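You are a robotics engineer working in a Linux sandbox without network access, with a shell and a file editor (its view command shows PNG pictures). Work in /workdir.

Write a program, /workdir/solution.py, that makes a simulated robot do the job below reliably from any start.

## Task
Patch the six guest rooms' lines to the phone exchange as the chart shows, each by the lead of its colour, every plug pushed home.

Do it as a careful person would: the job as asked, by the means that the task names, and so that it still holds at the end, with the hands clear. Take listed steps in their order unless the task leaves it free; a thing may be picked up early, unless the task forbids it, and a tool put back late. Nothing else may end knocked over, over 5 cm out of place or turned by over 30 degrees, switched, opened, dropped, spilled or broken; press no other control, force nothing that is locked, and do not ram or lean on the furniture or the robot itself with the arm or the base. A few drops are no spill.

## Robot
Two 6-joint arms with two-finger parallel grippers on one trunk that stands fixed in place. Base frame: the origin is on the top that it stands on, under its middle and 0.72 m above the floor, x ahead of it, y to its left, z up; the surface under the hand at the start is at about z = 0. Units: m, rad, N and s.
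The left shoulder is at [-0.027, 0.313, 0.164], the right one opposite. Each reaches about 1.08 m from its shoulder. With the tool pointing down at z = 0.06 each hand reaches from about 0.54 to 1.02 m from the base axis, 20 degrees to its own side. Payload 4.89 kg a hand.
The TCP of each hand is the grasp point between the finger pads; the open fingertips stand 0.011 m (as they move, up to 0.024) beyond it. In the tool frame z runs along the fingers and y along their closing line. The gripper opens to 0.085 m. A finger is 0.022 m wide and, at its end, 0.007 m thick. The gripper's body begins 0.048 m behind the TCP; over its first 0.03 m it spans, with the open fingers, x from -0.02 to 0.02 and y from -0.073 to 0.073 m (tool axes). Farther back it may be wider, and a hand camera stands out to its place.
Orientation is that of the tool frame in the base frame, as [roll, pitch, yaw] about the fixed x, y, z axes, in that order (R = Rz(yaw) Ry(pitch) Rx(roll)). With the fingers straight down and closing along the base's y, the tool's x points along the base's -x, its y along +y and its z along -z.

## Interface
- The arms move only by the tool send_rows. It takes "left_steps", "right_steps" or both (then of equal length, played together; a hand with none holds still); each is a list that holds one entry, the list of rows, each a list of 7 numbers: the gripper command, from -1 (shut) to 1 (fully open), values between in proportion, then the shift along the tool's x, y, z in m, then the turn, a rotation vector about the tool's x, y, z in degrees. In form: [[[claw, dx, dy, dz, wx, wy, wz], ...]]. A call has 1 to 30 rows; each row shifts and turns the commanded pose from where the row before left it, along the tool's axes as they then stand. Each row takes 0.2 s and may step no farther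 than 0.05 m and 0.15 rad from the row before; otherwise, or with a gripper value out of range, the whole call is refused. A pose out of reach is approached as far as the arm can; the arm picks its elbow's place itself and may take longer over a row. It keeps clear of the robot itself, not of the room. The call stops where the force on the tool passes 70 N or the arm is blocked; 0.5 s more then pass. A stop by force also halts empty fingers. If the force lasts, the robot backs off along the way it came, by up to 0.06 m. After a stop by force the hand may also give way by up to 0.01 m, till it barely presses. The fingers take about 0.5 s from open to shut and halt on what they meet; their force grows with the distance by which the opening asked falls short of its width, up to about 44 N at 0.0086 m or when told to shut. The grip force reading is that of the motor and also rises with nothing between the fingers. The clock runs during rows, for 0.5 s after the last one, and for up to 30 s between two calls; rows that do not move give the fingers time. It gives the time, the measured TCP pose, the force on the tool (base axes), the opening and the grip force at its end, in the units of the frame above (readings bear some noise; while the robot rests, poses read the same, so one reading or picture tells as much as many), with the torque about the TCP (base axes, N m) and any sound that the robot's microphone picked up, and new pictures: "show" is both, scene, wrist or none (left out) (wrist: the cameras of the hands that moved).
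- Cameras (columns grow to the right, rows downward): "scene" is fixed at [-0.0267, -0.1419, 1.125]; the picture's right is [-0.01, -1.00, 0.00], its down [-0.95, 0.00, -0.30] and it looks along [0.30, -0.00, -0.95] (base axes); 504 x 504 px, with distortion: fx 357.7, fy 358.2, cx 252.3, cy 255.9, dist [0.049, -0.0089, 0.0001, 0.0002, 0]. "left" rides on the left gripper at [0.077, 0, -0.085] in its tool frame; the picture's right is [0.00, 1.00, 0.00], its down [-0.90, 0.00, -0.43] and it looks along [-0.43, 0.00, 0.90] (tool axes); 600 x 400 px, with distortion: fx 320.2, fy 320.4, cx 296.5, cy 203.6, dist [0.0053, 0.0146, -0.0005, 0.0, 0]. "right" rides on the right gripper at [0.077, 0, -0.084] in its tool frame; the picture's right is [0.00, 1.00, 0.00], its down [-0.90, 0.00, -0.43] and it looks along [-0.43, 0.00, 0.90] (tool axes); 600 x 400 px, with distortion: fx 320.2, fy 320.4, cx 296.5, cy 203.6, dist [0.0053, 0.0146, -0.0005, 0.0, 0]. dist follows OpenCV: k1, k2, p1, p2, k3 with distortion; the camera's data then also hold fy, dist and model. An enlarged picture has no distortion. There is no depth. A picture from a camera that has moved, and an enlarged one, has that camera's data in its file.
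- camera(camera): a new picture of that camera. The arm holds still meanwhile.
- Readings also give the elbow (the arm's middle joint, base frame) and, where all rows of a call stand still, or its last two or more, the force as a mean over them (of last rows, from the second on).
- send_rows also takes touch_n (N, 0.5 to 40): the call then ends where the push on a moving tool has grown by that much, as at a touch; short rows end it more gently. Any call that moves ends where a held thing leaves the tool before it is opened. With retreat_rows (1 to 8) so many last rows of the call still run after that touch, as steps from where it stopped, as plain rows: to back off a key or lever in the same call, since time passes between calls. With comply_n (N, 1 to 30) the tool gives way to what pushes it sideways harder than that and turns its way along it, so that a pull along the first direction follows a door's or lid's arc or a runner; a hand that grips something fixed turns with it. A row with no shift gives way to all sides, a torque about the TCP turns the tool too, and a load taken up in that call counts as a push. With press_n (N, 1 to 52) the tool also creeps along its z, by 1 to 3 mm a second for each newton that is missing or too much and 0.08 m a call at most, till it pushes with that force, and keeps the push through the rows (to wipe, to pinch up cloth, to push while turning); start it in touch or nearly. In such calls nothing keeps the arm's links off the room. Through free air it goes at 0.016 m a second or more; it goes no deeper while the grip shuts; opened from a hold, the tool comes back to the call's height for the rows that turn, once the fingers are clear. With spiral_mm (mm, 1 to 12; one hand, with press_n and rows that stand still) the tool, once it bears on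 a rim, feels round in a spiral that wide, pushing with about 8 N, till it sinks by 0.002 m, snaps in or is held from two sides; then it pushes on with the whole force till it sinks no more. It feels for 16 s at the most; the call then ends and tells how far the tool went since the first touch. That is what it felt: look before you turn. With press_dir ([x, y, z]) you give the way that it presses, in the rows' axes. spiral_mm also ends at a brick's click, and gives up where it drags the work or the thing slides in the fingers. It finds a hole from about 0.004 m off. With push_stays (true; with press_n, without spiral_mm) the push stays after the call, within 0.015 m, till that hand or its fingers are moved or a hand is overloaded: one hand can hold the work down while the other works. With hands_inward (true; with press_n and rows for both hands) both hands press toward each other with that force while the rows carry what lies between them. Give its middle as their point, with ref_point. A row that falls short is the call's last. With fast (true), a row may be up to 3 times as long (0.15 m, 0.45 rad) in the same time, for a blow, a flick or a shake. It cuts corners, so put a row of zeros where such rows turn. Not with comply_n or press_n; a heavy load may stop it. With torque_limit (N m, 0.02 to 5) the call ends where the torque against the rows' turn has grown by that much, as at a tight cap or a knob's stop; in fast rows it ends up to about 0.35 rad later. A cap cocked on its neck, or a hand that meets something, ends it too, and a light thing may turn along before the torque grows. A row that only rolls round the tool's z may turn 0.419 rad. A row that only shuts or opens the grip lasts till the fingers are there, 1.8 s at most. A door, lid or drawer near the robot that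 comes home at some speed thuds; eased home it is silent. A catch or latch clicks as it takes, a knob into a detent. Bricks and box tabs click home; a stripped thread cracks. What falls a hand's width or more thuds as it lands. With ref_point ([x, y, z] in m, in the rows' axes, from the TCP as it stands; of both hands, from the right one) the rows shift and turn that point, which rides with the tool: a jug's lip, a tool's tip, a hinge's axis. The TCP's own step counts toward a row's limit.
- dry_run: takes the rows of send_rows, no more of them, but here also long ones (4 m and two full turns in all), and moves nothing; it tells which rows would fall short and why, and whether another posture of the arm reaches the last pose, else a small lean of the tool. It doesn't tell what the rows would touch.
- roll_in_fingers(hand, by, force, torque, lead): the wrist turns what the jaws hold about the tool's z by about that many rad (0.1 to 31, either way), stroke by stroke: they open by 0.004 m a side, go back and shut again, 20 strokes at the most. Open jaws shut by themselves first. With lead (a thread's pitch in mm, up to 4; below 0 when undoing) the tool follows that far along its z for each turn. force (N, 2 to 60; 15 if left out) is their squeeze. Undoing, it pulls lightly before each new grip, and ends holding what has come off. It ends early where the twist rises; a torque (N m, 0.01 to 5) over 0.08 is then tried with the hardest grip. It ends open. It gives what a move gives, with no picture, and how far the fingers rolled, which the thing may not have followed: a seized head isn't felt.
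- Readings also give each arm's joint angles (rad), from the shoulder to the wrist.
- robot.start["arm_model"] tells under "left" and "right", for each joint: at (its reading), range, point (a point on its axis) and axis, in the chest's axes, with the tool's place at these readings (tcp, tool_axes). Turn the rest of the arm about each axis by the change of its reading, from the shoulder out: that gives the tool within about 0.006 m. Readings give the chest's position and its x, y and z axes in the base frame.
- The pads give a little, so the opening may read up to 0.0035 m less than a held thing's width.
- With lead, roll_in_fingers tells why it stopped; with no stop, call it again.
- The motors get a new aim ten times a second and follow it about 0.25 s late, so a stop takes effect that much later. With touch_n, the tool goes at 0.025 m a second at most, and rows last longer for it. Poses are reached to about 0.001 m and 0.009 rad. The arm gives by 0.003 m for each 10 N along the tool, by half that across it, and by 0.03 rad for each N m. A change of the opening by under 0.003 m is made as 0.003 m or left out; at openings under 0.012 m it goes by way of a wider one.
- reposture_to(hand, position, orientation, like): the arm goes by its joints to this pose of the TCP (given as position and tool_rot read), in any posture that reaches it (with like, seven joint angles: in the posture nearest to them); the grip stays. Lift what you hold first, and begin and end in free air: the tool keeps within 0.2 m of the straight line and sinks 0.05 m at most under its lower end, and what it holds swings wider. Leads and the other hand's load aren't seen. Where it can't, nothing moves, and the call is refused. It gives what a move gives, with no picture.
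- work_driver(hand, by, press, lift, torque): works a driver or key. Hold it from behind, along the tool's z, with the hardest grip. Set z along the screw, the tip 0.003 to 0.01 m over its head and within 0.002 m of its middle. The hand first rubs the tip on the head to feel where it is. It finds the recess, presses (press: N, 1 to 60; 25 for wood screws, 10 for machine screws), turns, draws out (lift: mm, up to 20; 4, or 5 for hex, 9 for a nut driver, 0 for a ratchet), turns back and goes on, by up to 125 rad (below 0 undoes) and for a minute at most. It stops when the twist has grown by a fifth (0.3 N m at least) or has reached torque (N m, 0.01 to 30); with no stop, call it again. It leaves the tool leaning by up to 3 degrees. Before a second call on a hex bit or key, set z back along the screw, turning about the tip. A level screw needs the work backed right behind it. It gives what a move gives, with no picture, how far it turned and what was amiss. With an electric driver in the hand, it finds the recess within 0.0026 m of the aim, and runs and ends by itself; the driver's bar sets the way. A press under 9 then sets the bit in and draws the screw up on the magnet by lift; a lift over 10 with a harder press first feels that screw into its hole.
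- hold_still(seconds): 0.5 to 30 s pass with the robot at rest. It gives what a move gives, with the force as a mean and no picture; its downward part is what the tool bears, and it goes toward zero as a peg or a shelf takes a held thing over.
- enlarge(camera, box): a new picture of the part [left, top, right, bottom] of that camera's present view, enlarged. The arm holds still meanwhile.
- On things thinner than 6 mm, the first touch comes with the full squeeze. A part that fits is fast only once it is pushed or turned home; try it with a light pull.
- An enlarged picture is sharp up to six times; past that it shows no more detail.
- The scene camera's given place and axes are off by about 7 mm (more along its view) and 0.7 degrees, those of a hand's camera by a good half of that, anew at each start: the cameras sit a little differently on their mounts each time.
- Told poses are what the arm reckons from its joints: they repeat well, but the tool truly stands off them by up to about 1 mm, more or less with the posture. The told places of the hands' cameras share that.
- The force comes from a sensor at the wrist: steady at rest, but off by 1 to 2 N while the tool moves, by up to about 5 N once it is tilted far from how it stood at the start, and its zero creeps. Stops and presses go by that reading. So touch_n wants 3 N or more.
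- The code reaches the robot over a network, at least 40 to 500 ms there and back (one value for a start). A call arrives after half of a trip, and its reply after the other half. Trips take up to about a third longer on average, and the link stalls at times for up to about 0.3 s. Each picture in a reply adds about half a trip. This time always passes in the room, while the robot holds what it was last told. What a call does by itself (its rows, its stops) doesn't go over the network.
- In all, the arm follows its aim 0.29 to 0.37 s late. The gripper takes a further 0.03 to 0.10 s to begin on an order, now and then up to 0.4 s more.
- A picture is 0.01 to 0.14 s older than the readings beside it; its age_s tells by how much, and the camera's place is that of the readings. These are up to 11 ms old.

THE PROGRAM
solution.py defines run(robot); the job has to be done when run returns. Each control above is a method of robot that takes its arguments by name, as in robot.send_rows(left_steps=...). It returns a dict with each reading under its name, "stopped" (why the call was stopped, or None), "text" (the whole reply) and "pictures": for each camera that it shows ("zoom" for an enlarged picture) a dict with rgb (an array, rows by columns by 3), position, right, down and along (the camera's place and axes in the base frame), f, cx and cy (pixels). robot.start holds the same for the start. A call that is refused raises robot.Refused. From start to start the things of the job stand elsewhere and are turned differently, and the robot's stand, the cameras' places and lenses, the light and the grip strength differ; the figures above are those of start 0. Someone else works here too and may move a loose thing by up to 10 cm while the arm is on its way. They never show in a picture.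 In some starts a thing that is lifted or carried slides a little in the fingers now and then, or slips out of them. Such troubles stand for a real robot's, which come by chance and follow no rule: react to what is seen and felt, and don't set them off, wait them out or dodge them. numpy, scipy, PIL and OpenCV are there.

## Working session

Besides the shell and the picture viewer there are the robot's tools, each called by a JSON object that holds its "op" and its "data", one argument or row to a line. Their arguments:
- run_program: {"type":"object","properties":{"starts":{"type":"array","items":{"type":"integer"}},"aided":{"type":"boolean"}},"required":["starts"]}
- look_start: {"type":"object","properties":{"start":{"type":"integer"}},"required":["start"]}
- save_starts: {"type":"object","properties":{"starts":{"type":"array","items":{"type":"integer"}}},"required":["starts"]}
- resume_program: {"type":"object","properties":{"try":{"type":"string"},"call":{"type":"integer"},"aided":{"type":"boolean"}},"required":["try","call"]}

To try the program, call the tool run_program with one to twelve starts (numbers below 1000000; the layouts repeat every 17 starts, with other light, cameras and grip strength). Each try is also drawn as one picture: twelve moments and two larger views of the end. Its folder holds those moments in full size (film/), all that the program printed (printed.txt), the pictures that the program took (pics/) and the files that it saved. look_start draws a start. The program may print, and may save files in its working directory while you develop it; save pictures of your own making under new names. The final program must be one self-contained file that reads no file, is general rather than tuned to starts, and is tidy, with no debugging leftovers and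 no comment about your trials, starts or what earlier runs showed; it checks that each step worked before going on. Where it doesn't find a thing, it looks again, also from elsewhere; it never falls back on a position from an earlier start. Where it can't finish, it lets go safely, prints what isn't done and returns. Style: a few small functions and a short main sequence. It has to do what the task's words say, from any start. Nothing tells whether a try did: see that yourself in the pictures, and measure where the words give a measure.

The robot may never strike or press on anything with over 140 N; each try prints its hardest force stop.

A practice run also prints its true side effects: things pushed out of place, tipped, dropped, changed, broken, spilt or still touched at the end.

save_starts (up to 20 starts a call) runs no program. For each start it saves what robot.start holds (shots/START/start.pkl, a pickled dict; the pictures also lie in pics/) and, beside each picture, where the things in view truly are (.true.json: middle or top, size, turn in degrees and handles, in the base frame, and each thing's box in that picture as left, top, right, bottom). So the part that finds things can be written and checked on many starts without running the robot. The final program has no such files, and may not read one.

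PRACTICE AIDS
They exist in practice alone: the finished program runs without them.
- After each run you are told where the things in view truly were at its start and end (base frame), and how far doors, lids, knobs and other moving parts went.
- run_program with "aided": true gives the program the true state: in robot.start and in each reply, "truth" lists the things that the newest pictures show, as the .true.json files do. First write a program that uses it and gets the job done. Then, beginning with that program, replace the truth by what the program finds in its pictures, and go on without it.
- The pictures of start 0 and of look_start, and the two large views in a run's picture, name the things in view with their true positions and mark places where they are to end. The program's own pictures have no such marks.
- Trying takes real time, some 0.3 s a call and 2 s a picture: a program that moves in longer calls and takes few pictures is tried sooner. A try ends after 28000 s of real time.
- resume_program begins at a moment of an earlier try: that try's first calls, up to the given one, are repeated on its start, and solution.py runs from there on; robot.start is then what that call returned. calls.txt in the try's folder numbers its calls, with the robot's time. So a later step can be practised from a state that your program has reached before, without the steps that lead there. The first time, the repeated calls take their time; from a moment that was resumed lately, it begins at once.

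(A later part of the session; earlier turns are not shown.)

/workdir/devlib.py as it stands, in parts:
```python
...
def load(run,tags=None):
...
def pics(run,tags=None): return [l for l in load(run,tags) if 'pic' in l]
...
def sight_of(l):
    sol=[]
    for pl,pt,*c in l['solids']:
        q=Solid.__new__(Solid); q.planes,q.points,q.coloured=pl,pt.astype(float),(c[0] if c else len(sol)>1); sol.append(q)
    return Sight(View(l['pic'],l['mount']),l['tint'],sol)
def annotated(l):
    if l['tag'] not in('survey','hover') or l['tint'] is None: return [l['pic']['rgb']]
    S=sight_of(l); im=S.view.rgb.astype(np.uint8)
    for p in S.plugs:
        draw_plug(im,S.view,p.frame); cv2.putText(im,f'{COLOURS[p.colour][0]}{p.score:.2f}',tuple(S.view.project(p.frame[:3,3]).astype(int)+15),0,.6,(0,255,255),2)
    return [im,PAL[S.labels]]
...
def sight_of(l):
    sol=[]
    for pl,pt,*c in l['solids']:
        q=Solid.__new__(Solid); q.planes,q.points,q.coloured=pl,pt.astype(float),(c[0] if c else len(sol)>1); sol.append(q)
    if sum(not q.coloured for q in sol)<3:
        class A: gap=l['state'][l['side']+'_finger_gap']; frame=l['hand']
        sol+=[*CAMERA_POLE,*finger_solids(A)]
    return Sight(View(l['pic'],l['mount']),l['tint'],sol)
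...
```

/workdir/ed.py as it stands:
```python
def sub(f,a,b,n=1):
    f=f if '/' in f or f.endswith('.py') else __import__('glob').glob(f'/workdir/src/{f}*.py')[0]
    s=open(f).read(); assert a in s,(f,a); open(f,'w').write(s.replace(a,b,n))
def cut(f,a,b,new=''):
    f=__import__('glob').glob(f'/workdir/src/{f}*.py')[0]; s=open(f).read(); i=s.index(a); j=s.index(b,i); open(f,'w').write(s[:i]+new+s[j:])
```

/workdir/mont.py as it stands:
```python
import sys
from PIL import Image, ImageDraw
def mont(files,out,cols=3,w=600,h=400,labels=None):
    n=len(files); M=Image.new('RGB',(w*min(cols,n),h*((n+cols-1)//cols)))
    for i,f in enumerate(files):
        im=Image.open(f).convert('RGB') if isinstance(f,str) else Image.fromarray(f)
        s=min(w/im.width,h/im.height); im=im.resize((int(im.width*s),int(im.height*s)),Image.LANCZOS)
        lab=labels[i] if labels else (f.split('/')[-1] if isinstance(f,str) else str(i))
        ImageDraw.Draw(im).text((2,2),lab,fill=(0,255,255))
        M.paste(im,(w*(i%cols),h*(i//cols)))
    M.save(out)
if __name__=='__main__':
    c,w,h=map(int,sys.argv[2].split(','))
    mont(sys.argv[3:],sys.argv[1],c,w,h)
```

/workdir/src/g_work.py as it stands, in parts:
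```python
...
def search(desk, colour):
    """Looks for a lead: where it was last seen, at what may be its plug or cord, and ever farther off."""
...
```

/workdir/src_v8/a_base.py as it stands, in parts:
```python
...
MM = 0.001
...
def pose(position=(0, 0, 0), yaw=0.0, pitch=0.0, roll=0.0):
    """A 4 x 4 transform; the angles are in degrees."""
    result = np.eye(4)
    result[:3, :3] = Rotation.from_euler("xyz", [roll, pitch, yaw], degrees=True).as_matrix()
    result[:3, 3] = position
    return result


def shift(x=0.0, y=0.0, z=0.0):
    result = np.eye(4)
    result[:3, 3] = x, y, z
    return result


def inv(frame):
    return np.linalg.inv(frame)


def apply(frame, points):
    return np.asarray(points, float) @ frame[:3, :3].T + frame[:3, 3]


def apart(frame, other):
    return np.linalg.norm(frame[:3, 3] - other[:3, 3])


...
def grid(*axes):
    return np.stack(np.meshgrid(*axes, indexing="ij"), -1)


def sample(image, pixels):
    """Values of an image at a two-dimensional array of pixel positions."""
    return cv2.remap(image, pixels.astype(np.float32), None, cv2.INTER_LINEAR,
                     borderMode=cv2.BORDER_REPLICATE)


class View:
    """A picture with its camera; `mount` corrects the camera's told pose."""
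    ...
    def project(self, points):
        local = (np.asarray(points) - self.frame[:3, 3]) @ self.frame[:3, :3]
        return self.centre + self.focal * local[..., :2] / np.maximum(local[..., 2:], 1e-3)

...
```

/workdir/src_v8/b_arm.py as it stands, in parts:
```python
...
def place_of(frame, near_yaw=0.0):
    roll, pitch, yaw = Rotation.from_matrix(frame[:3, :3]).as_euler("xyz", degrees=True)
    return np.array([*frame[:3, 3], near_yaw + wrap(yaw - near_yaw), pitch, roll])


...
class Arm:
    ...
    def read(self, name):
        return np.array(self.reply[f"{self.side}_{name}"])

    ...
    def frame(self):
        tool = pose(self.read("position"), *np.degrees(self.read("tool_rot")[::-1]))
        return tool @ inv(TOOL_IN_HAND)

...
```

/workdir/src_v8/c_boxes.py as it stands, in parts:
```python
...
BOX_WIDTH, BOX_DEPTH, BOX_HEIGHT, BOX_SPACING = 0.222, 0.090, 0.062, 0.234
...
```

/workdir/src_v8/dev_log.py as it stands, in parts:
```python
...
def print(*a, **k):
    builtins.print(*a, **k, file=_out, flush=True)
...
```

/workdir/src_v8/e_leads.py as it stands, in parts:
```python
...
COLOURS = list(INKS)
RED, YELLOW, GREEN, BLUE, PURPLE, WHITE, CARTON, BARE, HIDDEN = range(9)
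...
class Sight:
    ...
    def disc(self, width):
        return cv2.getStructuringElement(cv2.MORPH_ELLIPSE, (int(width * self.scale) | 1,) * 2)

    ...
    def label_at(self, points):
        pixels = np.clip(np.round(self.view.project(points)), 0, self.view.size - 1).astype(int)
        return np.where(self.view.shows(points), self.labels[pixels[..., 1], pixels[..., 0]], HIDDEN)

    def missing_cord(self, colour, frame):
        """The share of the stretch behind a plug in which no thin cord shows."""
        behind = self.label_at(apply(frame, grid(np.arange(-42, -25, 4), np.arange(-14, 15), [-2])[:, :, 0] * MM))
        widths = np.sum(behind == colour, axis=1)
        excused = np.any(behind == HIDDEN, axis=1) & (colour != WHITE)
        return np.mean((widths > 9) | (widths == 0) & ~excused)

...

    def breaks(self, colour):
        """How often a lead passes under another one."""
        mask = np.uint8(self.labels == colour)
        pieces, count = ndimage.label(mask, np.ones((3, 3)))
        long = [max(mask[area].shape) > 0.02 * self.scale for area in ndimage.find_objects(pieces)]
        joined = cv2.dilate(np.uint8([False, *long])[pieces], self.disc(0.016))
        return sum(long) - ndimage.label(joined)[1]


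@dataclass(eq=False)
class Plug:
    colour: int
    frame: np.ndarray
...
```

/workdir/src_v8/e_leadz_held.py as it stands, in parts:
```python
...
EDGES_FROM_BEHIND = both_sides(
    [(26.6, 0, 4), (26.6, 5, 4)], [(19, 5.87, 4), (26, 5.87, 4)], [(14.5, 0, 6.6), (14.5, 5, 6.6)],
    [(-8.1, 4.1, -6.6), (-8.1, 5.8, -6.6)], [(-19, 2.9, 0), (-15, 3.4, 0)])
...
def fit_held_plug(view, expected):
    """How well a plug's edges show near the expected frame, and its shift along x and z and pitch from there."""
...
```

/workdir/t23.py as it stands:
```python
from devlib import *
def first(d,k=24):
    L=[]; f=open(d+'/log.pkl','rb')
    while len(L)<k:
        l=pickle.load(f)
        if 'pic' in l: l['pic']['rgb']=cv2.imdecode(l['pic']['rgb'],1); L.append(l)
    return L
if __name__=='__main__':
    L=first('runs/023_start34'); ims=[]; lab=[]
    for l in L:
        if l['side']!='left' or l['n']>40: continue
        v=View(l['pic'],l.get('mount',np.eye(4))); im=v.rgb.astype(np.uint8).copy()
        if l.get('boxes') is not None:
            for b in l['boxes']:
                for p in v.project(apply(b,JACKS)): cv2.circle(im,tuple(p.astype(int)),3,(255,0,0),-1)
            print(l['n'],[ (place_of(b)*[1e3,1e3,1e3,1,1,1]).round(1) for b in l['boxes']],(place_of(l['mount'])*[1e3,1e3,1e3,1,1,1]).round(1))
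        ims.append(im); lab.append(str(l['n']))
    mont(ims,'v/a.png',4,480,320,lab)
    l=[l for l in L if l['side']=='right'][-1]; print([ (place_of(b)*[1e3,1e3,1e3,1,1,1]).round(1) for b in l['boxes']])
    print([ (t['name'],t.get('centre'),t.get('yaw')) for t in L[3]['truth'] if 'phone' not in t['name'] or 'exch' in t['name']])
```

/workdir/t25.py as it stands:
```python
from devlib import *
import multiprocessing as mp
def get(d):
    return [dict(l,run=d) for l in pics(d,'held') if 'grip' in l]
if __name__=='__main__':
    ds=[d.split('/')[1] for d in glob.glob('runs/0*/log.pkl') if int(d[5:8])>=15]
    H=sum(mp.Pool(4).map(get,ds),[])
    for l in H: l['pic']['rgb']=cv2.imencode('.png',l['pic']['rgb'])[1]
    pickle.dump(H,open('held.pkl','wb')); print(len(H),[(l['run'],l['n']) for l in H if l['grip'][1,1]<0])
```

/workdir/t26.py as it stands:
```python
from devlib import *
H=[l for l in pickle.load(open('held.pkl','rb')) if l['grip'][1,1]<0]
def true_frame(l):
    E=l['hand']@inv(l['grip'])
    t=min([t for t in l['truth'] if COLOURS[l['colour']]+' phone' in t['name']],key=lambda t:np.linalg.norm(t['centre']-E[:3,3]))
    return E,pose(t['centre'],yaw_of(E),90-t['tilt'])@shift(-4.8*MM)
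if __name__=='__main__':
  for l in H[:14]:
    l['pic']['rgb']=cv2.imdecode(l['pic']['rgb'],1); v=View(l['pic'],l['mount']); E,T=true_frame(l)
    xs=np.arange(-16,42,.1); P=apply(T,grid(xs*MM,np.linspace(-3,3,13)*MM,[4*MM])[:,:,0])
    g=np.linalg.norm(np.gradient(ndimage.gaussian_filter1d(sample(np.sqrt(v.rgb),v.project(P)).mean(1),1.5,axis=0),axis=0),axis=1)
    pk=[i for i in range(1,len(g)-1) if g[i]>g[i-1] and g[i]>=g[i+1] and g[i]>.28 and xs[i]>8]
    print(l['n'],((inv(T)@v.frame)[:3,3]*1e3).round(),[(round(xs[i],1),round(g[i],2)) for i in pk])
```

View /workdir/v/a.png

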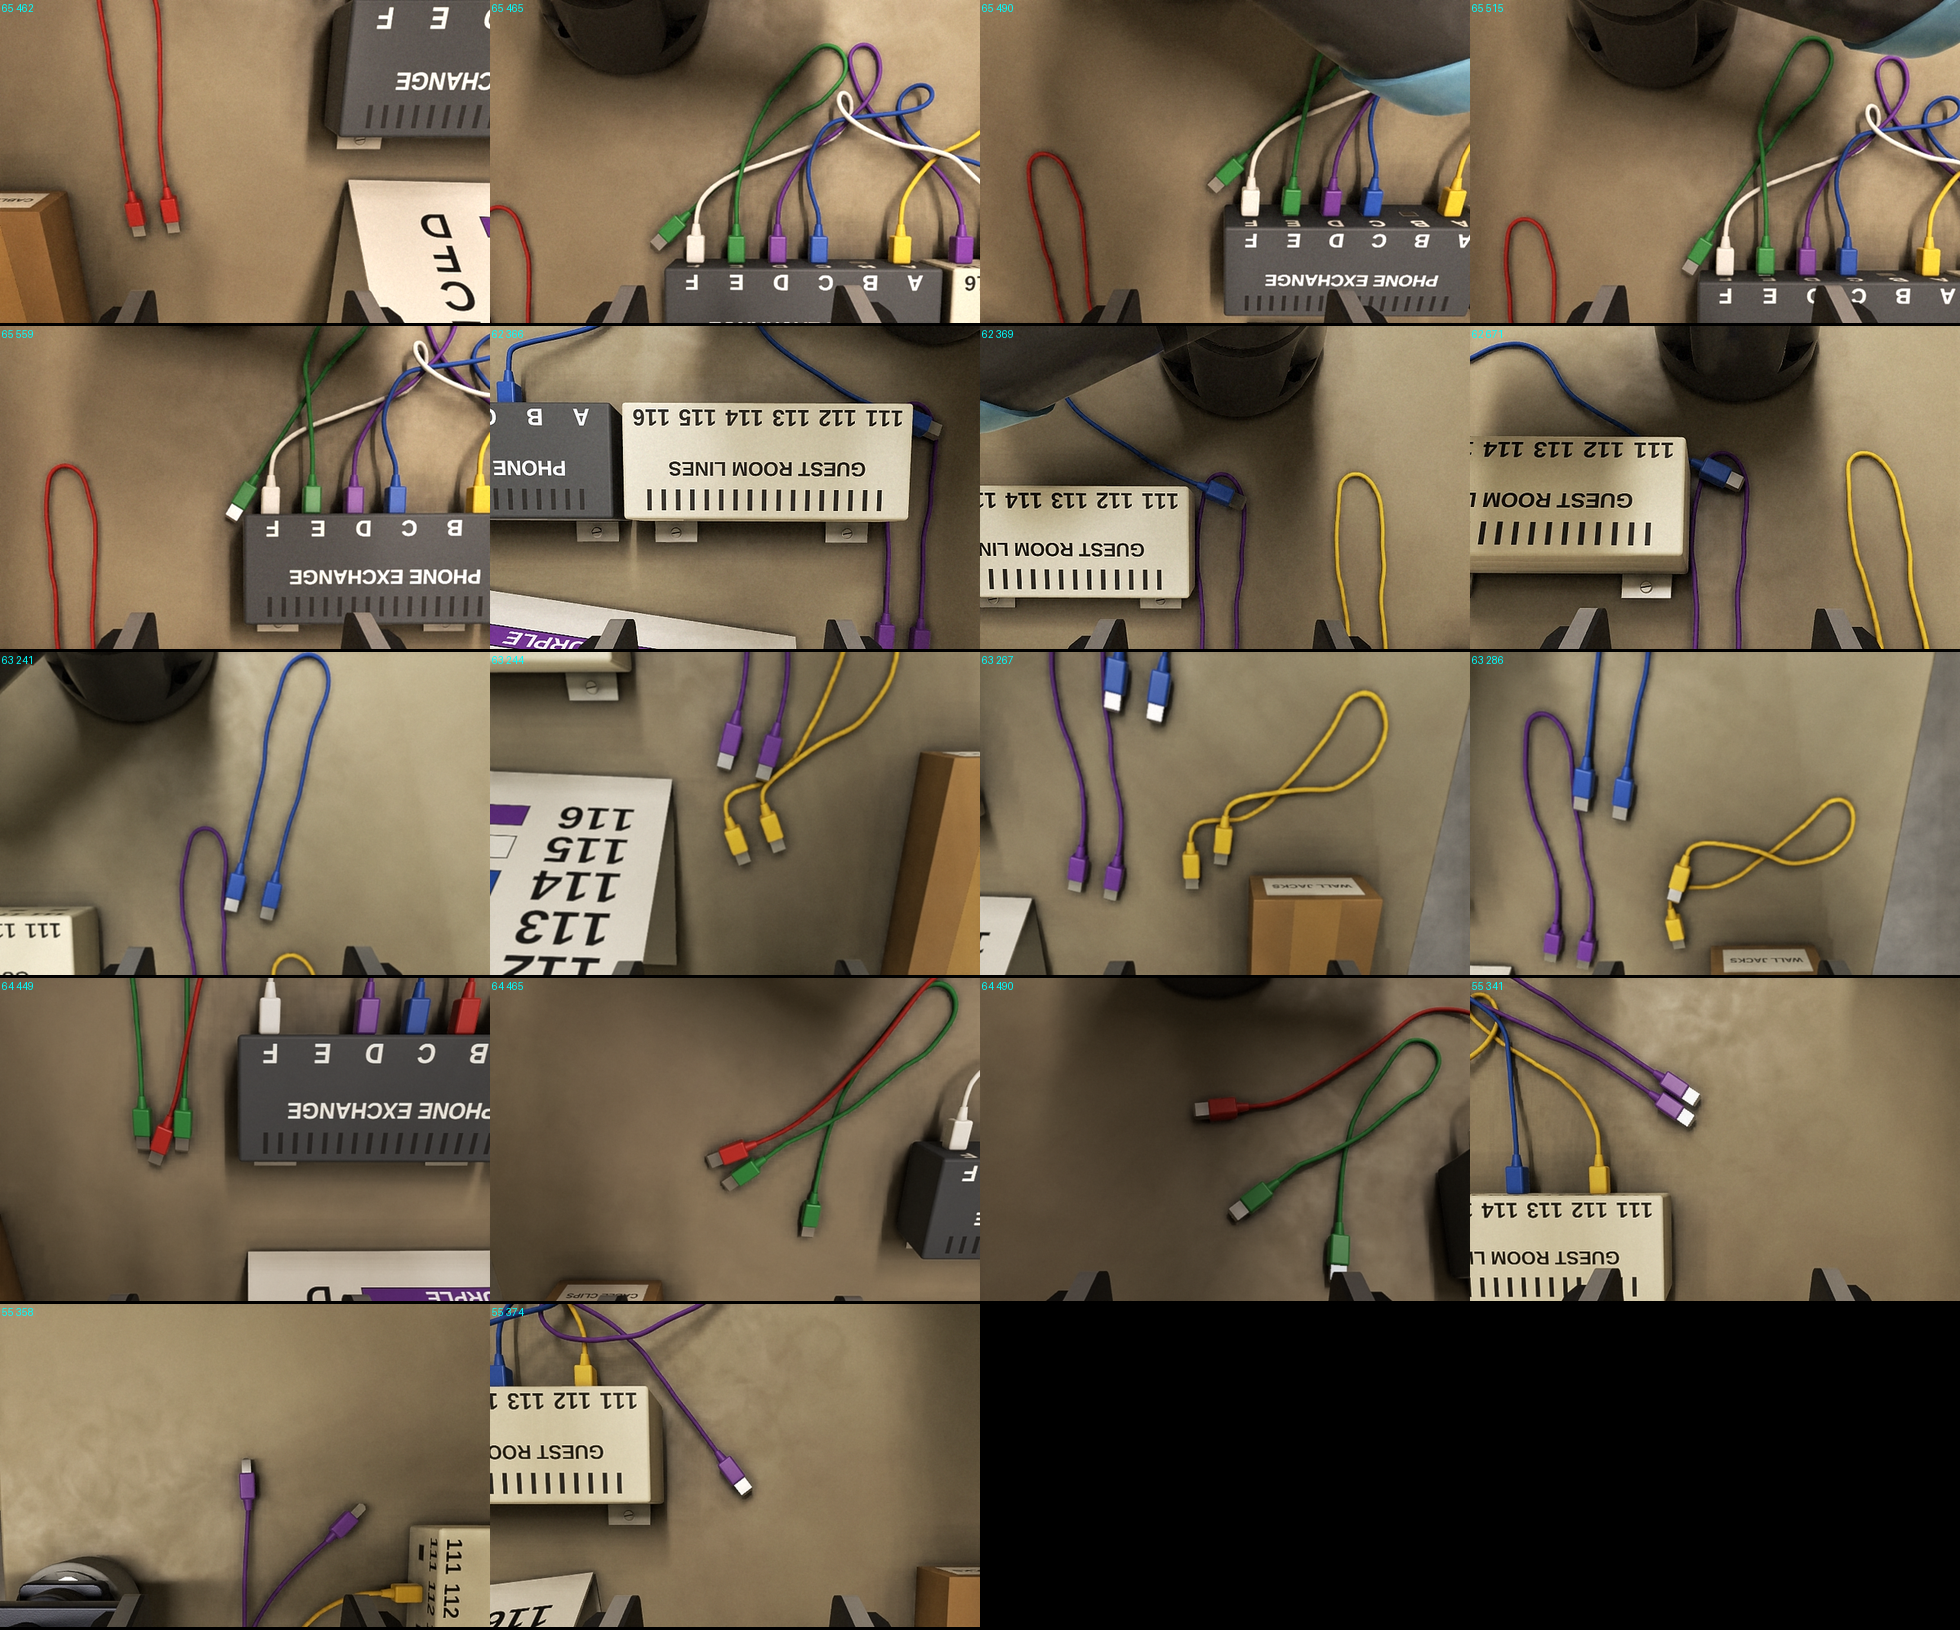

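```bash
cd /workdir && grep -E "breaks|\->.*call|grasp" runs/024_start65/out.txt | cut -c1-110 | sed -n '1p;12,22p'; grep breaks runs/02[134]*/out.txt | sed 's/runs.//; s/.out.txt:breaks//' | tr -d "'" | awk '{printf "%s ",$1; for(i=3;i<=NF;i+=2) printf "%d",$i; printf "; "}'; cat > t30.py <<'E'
from devlib import *
A=pics('024_start65','survey'); A=A[:2]+[l for l in A if 380<l['n']<445][:4]
B=[l for l in pics('024_start63',('survey','hover')) if 243<l['n']<252]
ims=[];lab=[]
for l in A+B:
    a=annotated(l); k=2 if l in A[:2] or l in B else 1; ims+=a[:k]; lab+=[str(l['n'])]*k
mont(ims,'v/a.png',4,490,327,lab)
E
sed -i 's/l in A\[:2\] or l in B/l["n"]<260/' t30.py; python3 t30.py
```

```text
breaks {'red': 1.0, 'yellow': 0.0, 'green': 1.0, 'blue': 0.0, 'purple': 0.0, 'white': 0.0}
blue -> exchange C  call 360 t 389.5
  grasp left direct score 0.90 [-106.  268.    7.] [30.  0.  0.] 0.026000000000000002 
white -> exchange F  call 386 t 445.9
  grasp right direct score 0.93 [ -54. -440.    7.] [24.  7.  0.] 0.02 
white -> room 115  call 412 t 505.5
  grasp right direct score 0.96 [  -1. -466.    7.] [-49.   0.   0.] 0.026000000000000002 
green -> exchange E  call 436 t 570.5
  grasp right direct score 0.94 [ 168. -304.    7.] [-6.  0.  0.] 0.02 
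green -> room 113  call 459 t 625.8
  grasp left cord score 0.00 [-134. -151.    3.] [-28.   0.   0.] 0.018000000000000002 
green -> room 113  call 484 t 667.8
021_start11 101010; 021_start17 103001; 021_start19 600000; 021_start20 000101; 021_start21 000121; 021_start22 101330; 021_start23 010001; 021_start24 001000; 021_start27 100010; 021_start30 102100; 021_start31 101000; 021_start32 200010; 023_start34 103000; 023_start35 111300; 023_start36 600000; 023_start37 000100; 023_start39 101330; 023_start41 001000; 023_start42 200101; 023_start43 011000; 023_start45 101010; 023_start46 201001; 023_start48 101001; 023_start50 011010; 024_start51 103001; 024_start52 111300; 024_start55 000121; 024_start56 101330; 024_start57 110000; 024_start58 001000; 024_start61 100010; 024_start62 101010; 024_start63 201001; 024_start64 102100; 024_start65 101000; 024_start66 300010; grep: warning: stray \ before -
```

View /workdir/v/a.png

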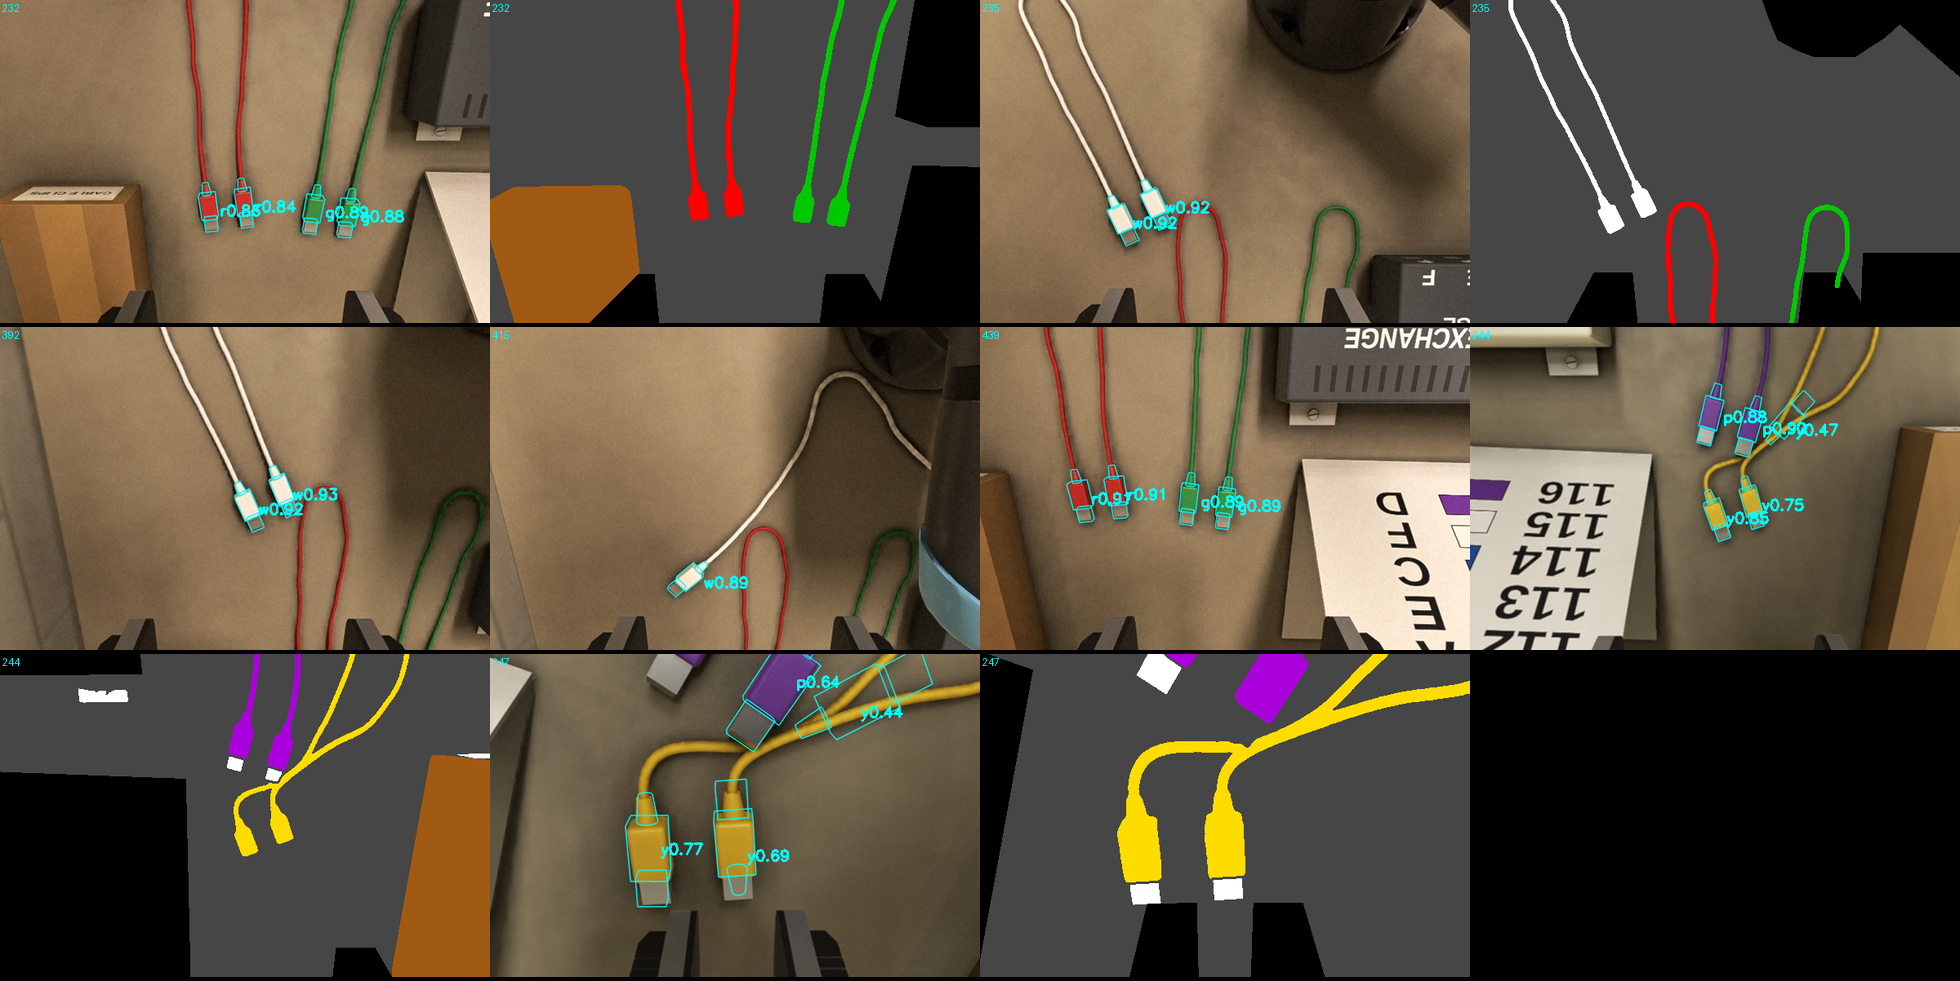

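```bash
cd /workdir && PYTHONPATH=. python3 - <<'E'
from ed import *
cut('e_leads.','    def breaks','\n\n@dataclass','') if False else None
f='/workdir/src/e_leads.py'
sub(f,'''        joined = cv2.dilate(np.uint8([False, *long])[pieces], self.disc(0.016))
        return sum(long) - ndimage.label(joined)[1]''','''        mask = np.uint8([False, *long])[pieces]
        others = cv2.dilate(np.uint8((self.labels <= WHITE) & (self.labels != colour)), self.disc(0.005))
        joined, _ = ndimage.label(mask | cv2.dilate(mask, self.disc(0.016)) & others, np.ones((3, 3)))
        return sum(long) - len(np.unique(joined[mask > 0]))''')
sub(f,'pieces, count = ndimage.label(mask','pieces, _ = ndimage.label(mask')
sub(f,'''        return np.mean((widths > 9) | (widths == 0) & ~excused)''','''        return np.mean((widths > 9) + (widths == 0) * np.where(excused, 0.4, 1))''')
E
cat > t31.py <<'E'
from devlib import *
from t23 import first
ims=[];lab=[];done=set()
for d in sorted(glob.glob('runs/02[134]*/log.pkl'))[::-1]:
    d=d[:-8]; k=int(d.split('start')[1])%17
    if k in done: continue
    done.add(k)
    L=pics(d,'survey')[:4]; S=[sight_of(l) for l in L]; mid=L[0]['boxes'][0]@shift(y=-BOX_SPACING/2)
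    b=np.sum([[s.breaks(c) for c in range(6)] for s in S],0); seen={p.colour:apply(inv(mid),p.frame[:3,3])[1] for s in S for p in s.plugs if p.is_clear}
    o=sorted(range(6),key=lambda c:(seen.get(c,-1)<0,abs(seen.get(c,-1))>BOX_SPACING,b[c],abs(seen.get(c,-1))))
    old=''.join(re.findall(r"': (\d)",re.search('breaks.*',open(d+'/out.txt').read())[0]))
    t=f"{k} {''.join(COLOURS[c][0] for c in o)}"; print(t,old,b)
    P=apply(mid,grid(np.arange(.3,-.3,-.002),np.r_[np.arange(.6,.2,-.002),np.arange(-.2,-.65,-.002)],[.003])[:,:,0]); im=np.zeros((*P.shape[:2],3),np.uint8)
    for s in S:
        m=(s.label_at(P)!=HIDDEN); im[m]=sample(s.view.rgb,s.view.project(P))[m]
    ims.append((k,im,t))
ims.sort(key=lambda i:i[0]); mont([i[1] for i in ims],'v/a.png',5,396,280,[i[2] for i in ims])
E
python3 t31.py | sort -n
```

```text
0 pbyrwg 103001 [0 0 3 0 0 1]
1 pybgrw 111300 [0 0 0 2 0 0]
2 pbygwr 600000 [5 0 0 0 0 0]
3 pybgrw 000100 [0 0 0 1 0 0]
4 ypbgrw 000121 [0 0 0 1 1 0]
5 pybrwg 101330 [0 0 1 3 3 0]
6 pybrgw 110000 [0 0 0 0 0 0]
7 pbygrw 001000 [0 0 0 0 0 0]
8 pbygwr 200101 [2 0 0 0 0 1]
9 pbygrw 011000 [0 1 0 0 0 0]
10 pbygrw 100010 [0 0 0 0 0 0]
11 pbygrw 101010 [0 0 0 0 0 0]
12 ypbgrw 201001 [1 0 0 0 0 1]
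13 pybrwg 102100 [0 0 2 1 0 0]
14 pybgrw 101000 [0 0 0 0 0 0]
15 pbygwr 300010 [3 0 0 0 0 0]
16 pbygrw 011010 [0 0 0 0 0 0]
```

View /workdir/v/a.png

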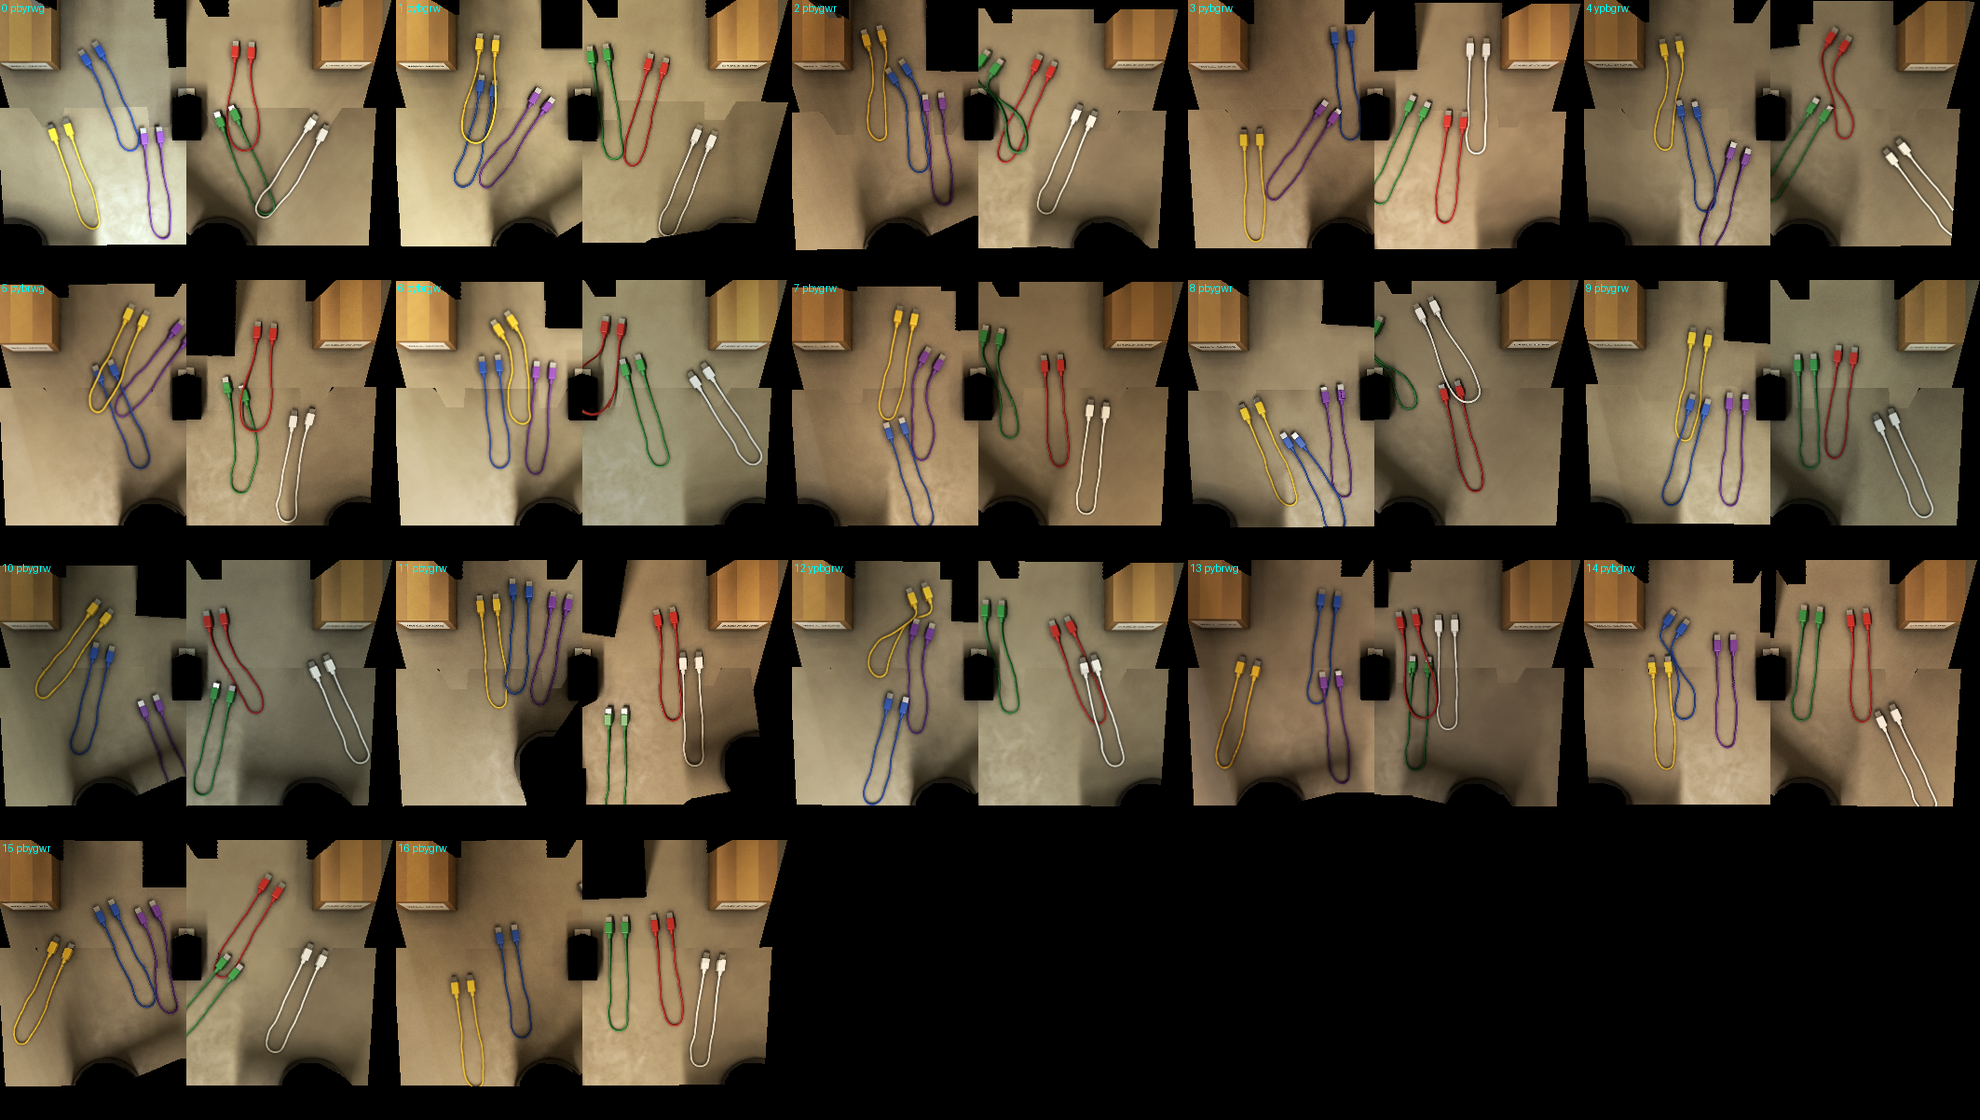

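```bash
cd /workdir && PYTHONPATH=. python3 - <<'E'
from ed import *
f='/workdir/src/e_leads.py'
sub(f,'''"""How often a lead passes under another one."""''','''"""How often a lead passes under another one; white, which fades beside any colour, counts half."""''')
sub(f,'return sum(long) - len(np.unique(joined[mask > 0]))','return (sum(long) - len(np.unique(joined[mask > 0]))) / (2 if colour == WHITE else 1)')
E
grep -h "Trying" runs/0{15,16,18,21,23,24}_*/out.txt | sed 's/Trying the .* lead again//' | sort | uniq -c; grep -l "no longer there" runs/0*/out.txt; grep -h " in at" runs/02[134]*/out.txt | sort | uniq -c; grep -h -B7 "in at 0.0 3.4" runs/024_start55/out.txt | cut -c1-100 | tail -3; grep -A22 "white -> exchange F" runs/024_start55/out.txt | cut -c1-100
```

```text
      1 : no free spot is in reach.
      4 : no hand fits around the lead.
      1 : something is in the way of the fingers.
      3 : the lead caught or slipped on the way.
      8 : the lead did not come up in the fingers.
      3 : the plug is no longer there.
     20 : the plug lies on its side.
      1 Trying the blue lead for exchange C again: the lead caught or slipped on the way.
      3 Trying the blue lead for exchange C again: the lead did not come up in the fingers.
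      5 Trying the blue lead for exchange C again: the left arm did not get out of the way.
      2 Trying the blue lead for exchange C again: the plug lies on its side.
      1 Trying the blue lead for room 114 again: no hand fits around the lead.
      3 Trying the blue lead for room 114 again: something is in the way of the fingers.
     12 Trying the blue lead for room 114 again: the left arm did not get out of the way.
      1 Trying the blue lead for room 114 again: the plug lies on its side.
     13 Trying the green lead for room 113 again: no hand fits around the lead.
      2 Trying the green lead for room 113 again: something is in the way of the fingers.
     14 Trying the green lead for room 113 again: the lead did not come up in the fingers.
      3 Trying the green lead for room 113 again: the plug lies on its side.
      8 Trying the purple lead for exchange D again: no hand fits around the lead.
      9 Trying the purple lead for exchange D again: something is in the way of the fingers.
      1 Trying the purple lead for exchange D again: the lead caught or slipped on the way.
      4 Trying the purple lead for exchange D again: the lead did not come up in the fingers.
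      1 Trying the purple lead for room 116 again: no hand fits around the lead.
     19 Trying the purple lead for room 116 again: something is in the way of the fingers.
      1 Trying the purple lead for room 116 again: the hand did not get above the lead.
      1 Trying the purple lead for room 116 again: the lead caught or slipped on the way.
      5 Trying the purple lead for room 116 again: the plug is no longer there.
      1 Trying the red lead for exchange B again: the lead did not come up in the fingers.
     14 Trying the red lead for room 111 again: no hand fits around the lead.
      2 Trying the red lead for room 111 again: something is in the way of the fingers.
      1 Trying the red lead for room 111 again: the lead caught or slipped on the way.
      8 Trying the red lead for room 111 again: the lead did not come up in the fingers.
      3 Trying the red lead for room 111 again: the plug is no longer there.
      1 Trying the red lead for room 111 again: the plug lies on its side.
     12 Trying the white lead for exchange F again: the left arm did not get out of the way.
     16 Trying the white lead for room 115 again: no hand fits around the lead.
      3 Trying the white lead for room 115 again: the lead did not come up in the fingers.
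      1 Trying the white lead for room 115 again: the plug is no longer there.
      6 Trying the yellow lead for exchange A again: no hand fits around the lead.
      9 Trying the yellow lead for exchange A again: something is in the way of the fingers.
      1 Trying the yellow lead for exchange A again: the lead did not come up in the fingers.
      9 Trying the yellow lead for exchange A again: the left arm did not get out of the way.
      1 Trying the yellow lead for exchange A again: the plug lies on its side.
      3 Trying the yellow lead for room 112 again: the left arm did not get out of the way.
runs/011_start0/out.txt
runs/011_start11/out.txt
runs/011_start3/out.txt
runs/015_start11/out.txt
runs/016_start12/out.txt
runs/018_start11/out.txt
runs/021_start17/out.txt
runs/023_start34/out.txt
runs/023_start46/out.txt
      1   in at 0.0 -1.7
    397   in at 0.0 0.0
      3   in at 0.0 1.7
      3   in at 0.0 3.4
      1   in at 1.5 0.0
    push 24.0 -> 13.0 [-31.7  -2.2   6.1] heard: snap
    push 13.0 -> 13.2 [0.8 1.7 0.3] heard: snap
  in at 0.0 3.4
white -> exchange F  call 523 t 824.2
  grasp right direct score 0.93 [ -46. -464.    7.] [39.  7.  0.] 0.02 
  took 0.0147 32.6
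  held 0.13 x -2.9 z 2.2 pitch -7.2 gap 0.0147 
    push -3.0 -> -3.7 [0.3 1.1 0.2] heard: snap
    push 6.0 -> -2.2 [-25.1  -1.4   8.5] heard: snap
    push -3.0 -> -3.1 [0.2 0.9 0.1] heard: snap
    push -3.0 -> -3.4 [0.3 0.7 0.1] heard: snap
    push 6.0 -> -2.3 [-25.7  -2.1   8.9] heard: snap
    push -3.0 -> -3.2 [0.  1.  0.4] heard: snap
    push -3.0 -> -3.6 [0.1 0.6 0.2] heard: snap
    push 6.0 -> -1.2 [-22.    0.7   8.1] heard: snap
    push -3.0 -> -3.4 [0.6 0.5 0.3] heard: snap
    push -3.0 -> -3.7 [0.3 0.3 0.7] heard: snap
    push 6.0 -> -2.4 [-23.8  -2.7   6.2] heard: snap
    push -3.0 -> -3.2 [0.6 0.5 0.5] heard: snap
    push -3.0 -> -3.5 [0.4 1.1 0.3] heard: snap
    push 6.0 -> -2.3 [-25.5  -1.8   8.9] heard: snap
    push -3.0 -> -3.8 [0.6 0.9 0.7] heard: snap
    push -3.0 -> -3.8 [0.4 0.6 0.5] heard: snap
    push 6.0 -> -2.1 [-24.5  -1.9   6. ] heard: snap
    push -3.0 -> -3.5 [0.3 0.9 0.7] heard: snap
    push -3.0 -> -3.9 [ 0.2  0.8 -0.1] heard: snap
```

```bash
cd /workdir && python3 t25.py | cut -c1-10; cat > t32.py <<'E'
from t26 import *
import multiprocessing as mp
H=[l for l in pickle.load(open('held.pkl','rb')) if l['grip'][1,1]>0]
def one(l):
    l=dict(l,pic=dict(l['pic'],rgb=cv2.imdecode(l['pic']['rgb'],1)))
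    v=View(l['pic'],l['mount']); E=l['hand']@inv(l['grip']); s,x,z,p=fit_held_plug(v,E)
    try: E,T=true_frame(l); assert apart(E,T)<.015
    except Exception: return [l['colour'],s,x*1e3,z*1e3,p,np.nan,np.nan,np.nan]
    D=inv(T)@E@pose((x,0,z),pitch=p)
    return [l['colour'],s,x*1e3,z*1e3,p,*(apply(D,(.027,0,0))*1e3-[27,0,0])[::2],place_of(D)[4]]
if __name__=='__main__':
    R=np.array(mp.Pool(2).map(one,H))
    for c in range(6):
        r=R[(R[:,0]==c)&(R[:,1]>-.3)]; print(COLOURS[c],len(r),np.nanmedian(r[:,1:],0),np.nanstd(r[:,1:],0))
    ims=[];lab=[]
    for l,r in zip(H,R):
        if r[1]>-.3 and (abs(r[6])>2 or abs(r[7])>5 or np.isnan(r[6]) and abs(r[4])>5):
            print(l['run'],l['n'],r); l['pic']['rgb']=cv2.imdecode(l['pic']['rgb'],1); v=View(l['pic'],l['mount']); im=v.rgb.astype(np.uint8).copy()
            for e in EDGES_FROM_BEHIND:
                a,b=v.project(apply(l['hand']@inv(l['grip'])@pose((r[2]*MM,0,r[3]*MM),pitch=r[4]),np.array(e)*MM)).astype(int); cv2.line(im,tuple(a),tuple(b),(0,200,255),1)
            ims.append(im[:,150:450]); lab.append(f"{l['run'][1:3]}_{l['run'][9:]} {l['n']}")
    mont(ims[:12],'v/a.png',6,330,440,lab[:12])
E
OMP_NUM_THREADS=1 python3 t32.py
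```

```text
618 [('023
red 91 [ 0.61 -0.5   0.    0.3   0.3  -0.29  0.3 ] [0.27 0.68 0.46 1.9  0.65 0.6  0.95]
yellow 95 [ 0.61 -0.35 -0.1   0.3   0.13 -0.14  0.3 ] [0.38 0.56 0.84 2.71 0.56 0.71 2.02]
green 98 [ 0.41 -0.6  -0.05  0.3   0.21 -0.24  0.3 ] [0.24 0.64 0.94 3.52 0.79 0.58 0.54]
blue 105 [ 0.58 -0.25  0.    0.4   0.09 -0.23  0.4 ] [0.2  0.99 1.25 4.29 0.56 0.44 0.51]
purple 99 [ 0.42 -0.4   0.    0.4   0.12 -0.18  0.4 ] [0.24 0.58 0.81 3.31 0.81 0.53 1.12]
white 94 [ 0.34 -1.15  0.2   0.3   0.02  0.09  0.29] [0.34 0.74 0.64 2.27 0.65 1.07 2.3 ]
018_start18 385 [ 1.   -0.24 -1.4   5.3  -1.7  -1.12 -5.19 17.19]
023_start41 318 [  4.     0.05  -2.1    0.5  -12.3     nan    nan    nan]
023_start41 647 [ 5.    0.15 -2.15  1.   -6.1  -0.61  3.52 -6.28]
024_start61 447 [ 5.    0.59 -2.05 -0.1  -5.1    nan   nan   nan]
023_start39 272 [ 4.    0.24 -0.3   2.4  11.7    nan   nan   nan]
023_start39 1492 [ 4.    0.42  0.45 -0.6  10.7    nan   nan   nan]
024_start64 530 [ 2.    0.5  -1.55 -3.9  -5.3    nan   nan   nan]
016_start12 385 [ 4.    0.54 -0.75  1.5   7.4    nan   nan   nan]
021_start24 609 [ 5.    0.35 -1.6   1.2  -2.7  -1.21  2.37 -2.11]
016_start15 574 [  0.     0.17  -4.4   -0.5  -10.5   -1.45   2.4    5.73]
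023_start48 671 [ 5.    0.34 -1.95  0.4  -4.5  -0.7   2.92 -4.8 ]
024_start58 498 [ 5.    0.32 -1.6   0.2  -5.1    nan   nan   nan]
023_start34 341 [ 4.    0.46 -2.25  6.1  18.4    nan   nan   nan]
024_start63 298 [ 1.   -0.19 -0.75  1.5  -9.3    nan   nan   nan]
018_start26 468 [ 5.    0.2  -2.65  0.9  -8.2  -0.49  4.33 -5.32]
018_start26 487 [ 5.    0.27 -2.5   1.   -5.4  -0.19  3.23 -5.7 ]
018_start26 506 [ 5.    0.3  -1.05 -0.2  -1.1   1.13  1.63 -7.34]
018_start25 491 [ 5.    0.06 -2.55  0.3  -6.7  -0.69  3.71 -6.71]
018_start25 510 [ 5.   -0.29  0.55  1.2   7.    2.46  1.47 -8.22]
024_start55 436 [  2.     0.09  -1.5   -4.   -13.4     nan    nan    nan]
024_start55 537 [ 5.    0.13 -2.85  2.2  -7.2    nan   nan   nan]
```

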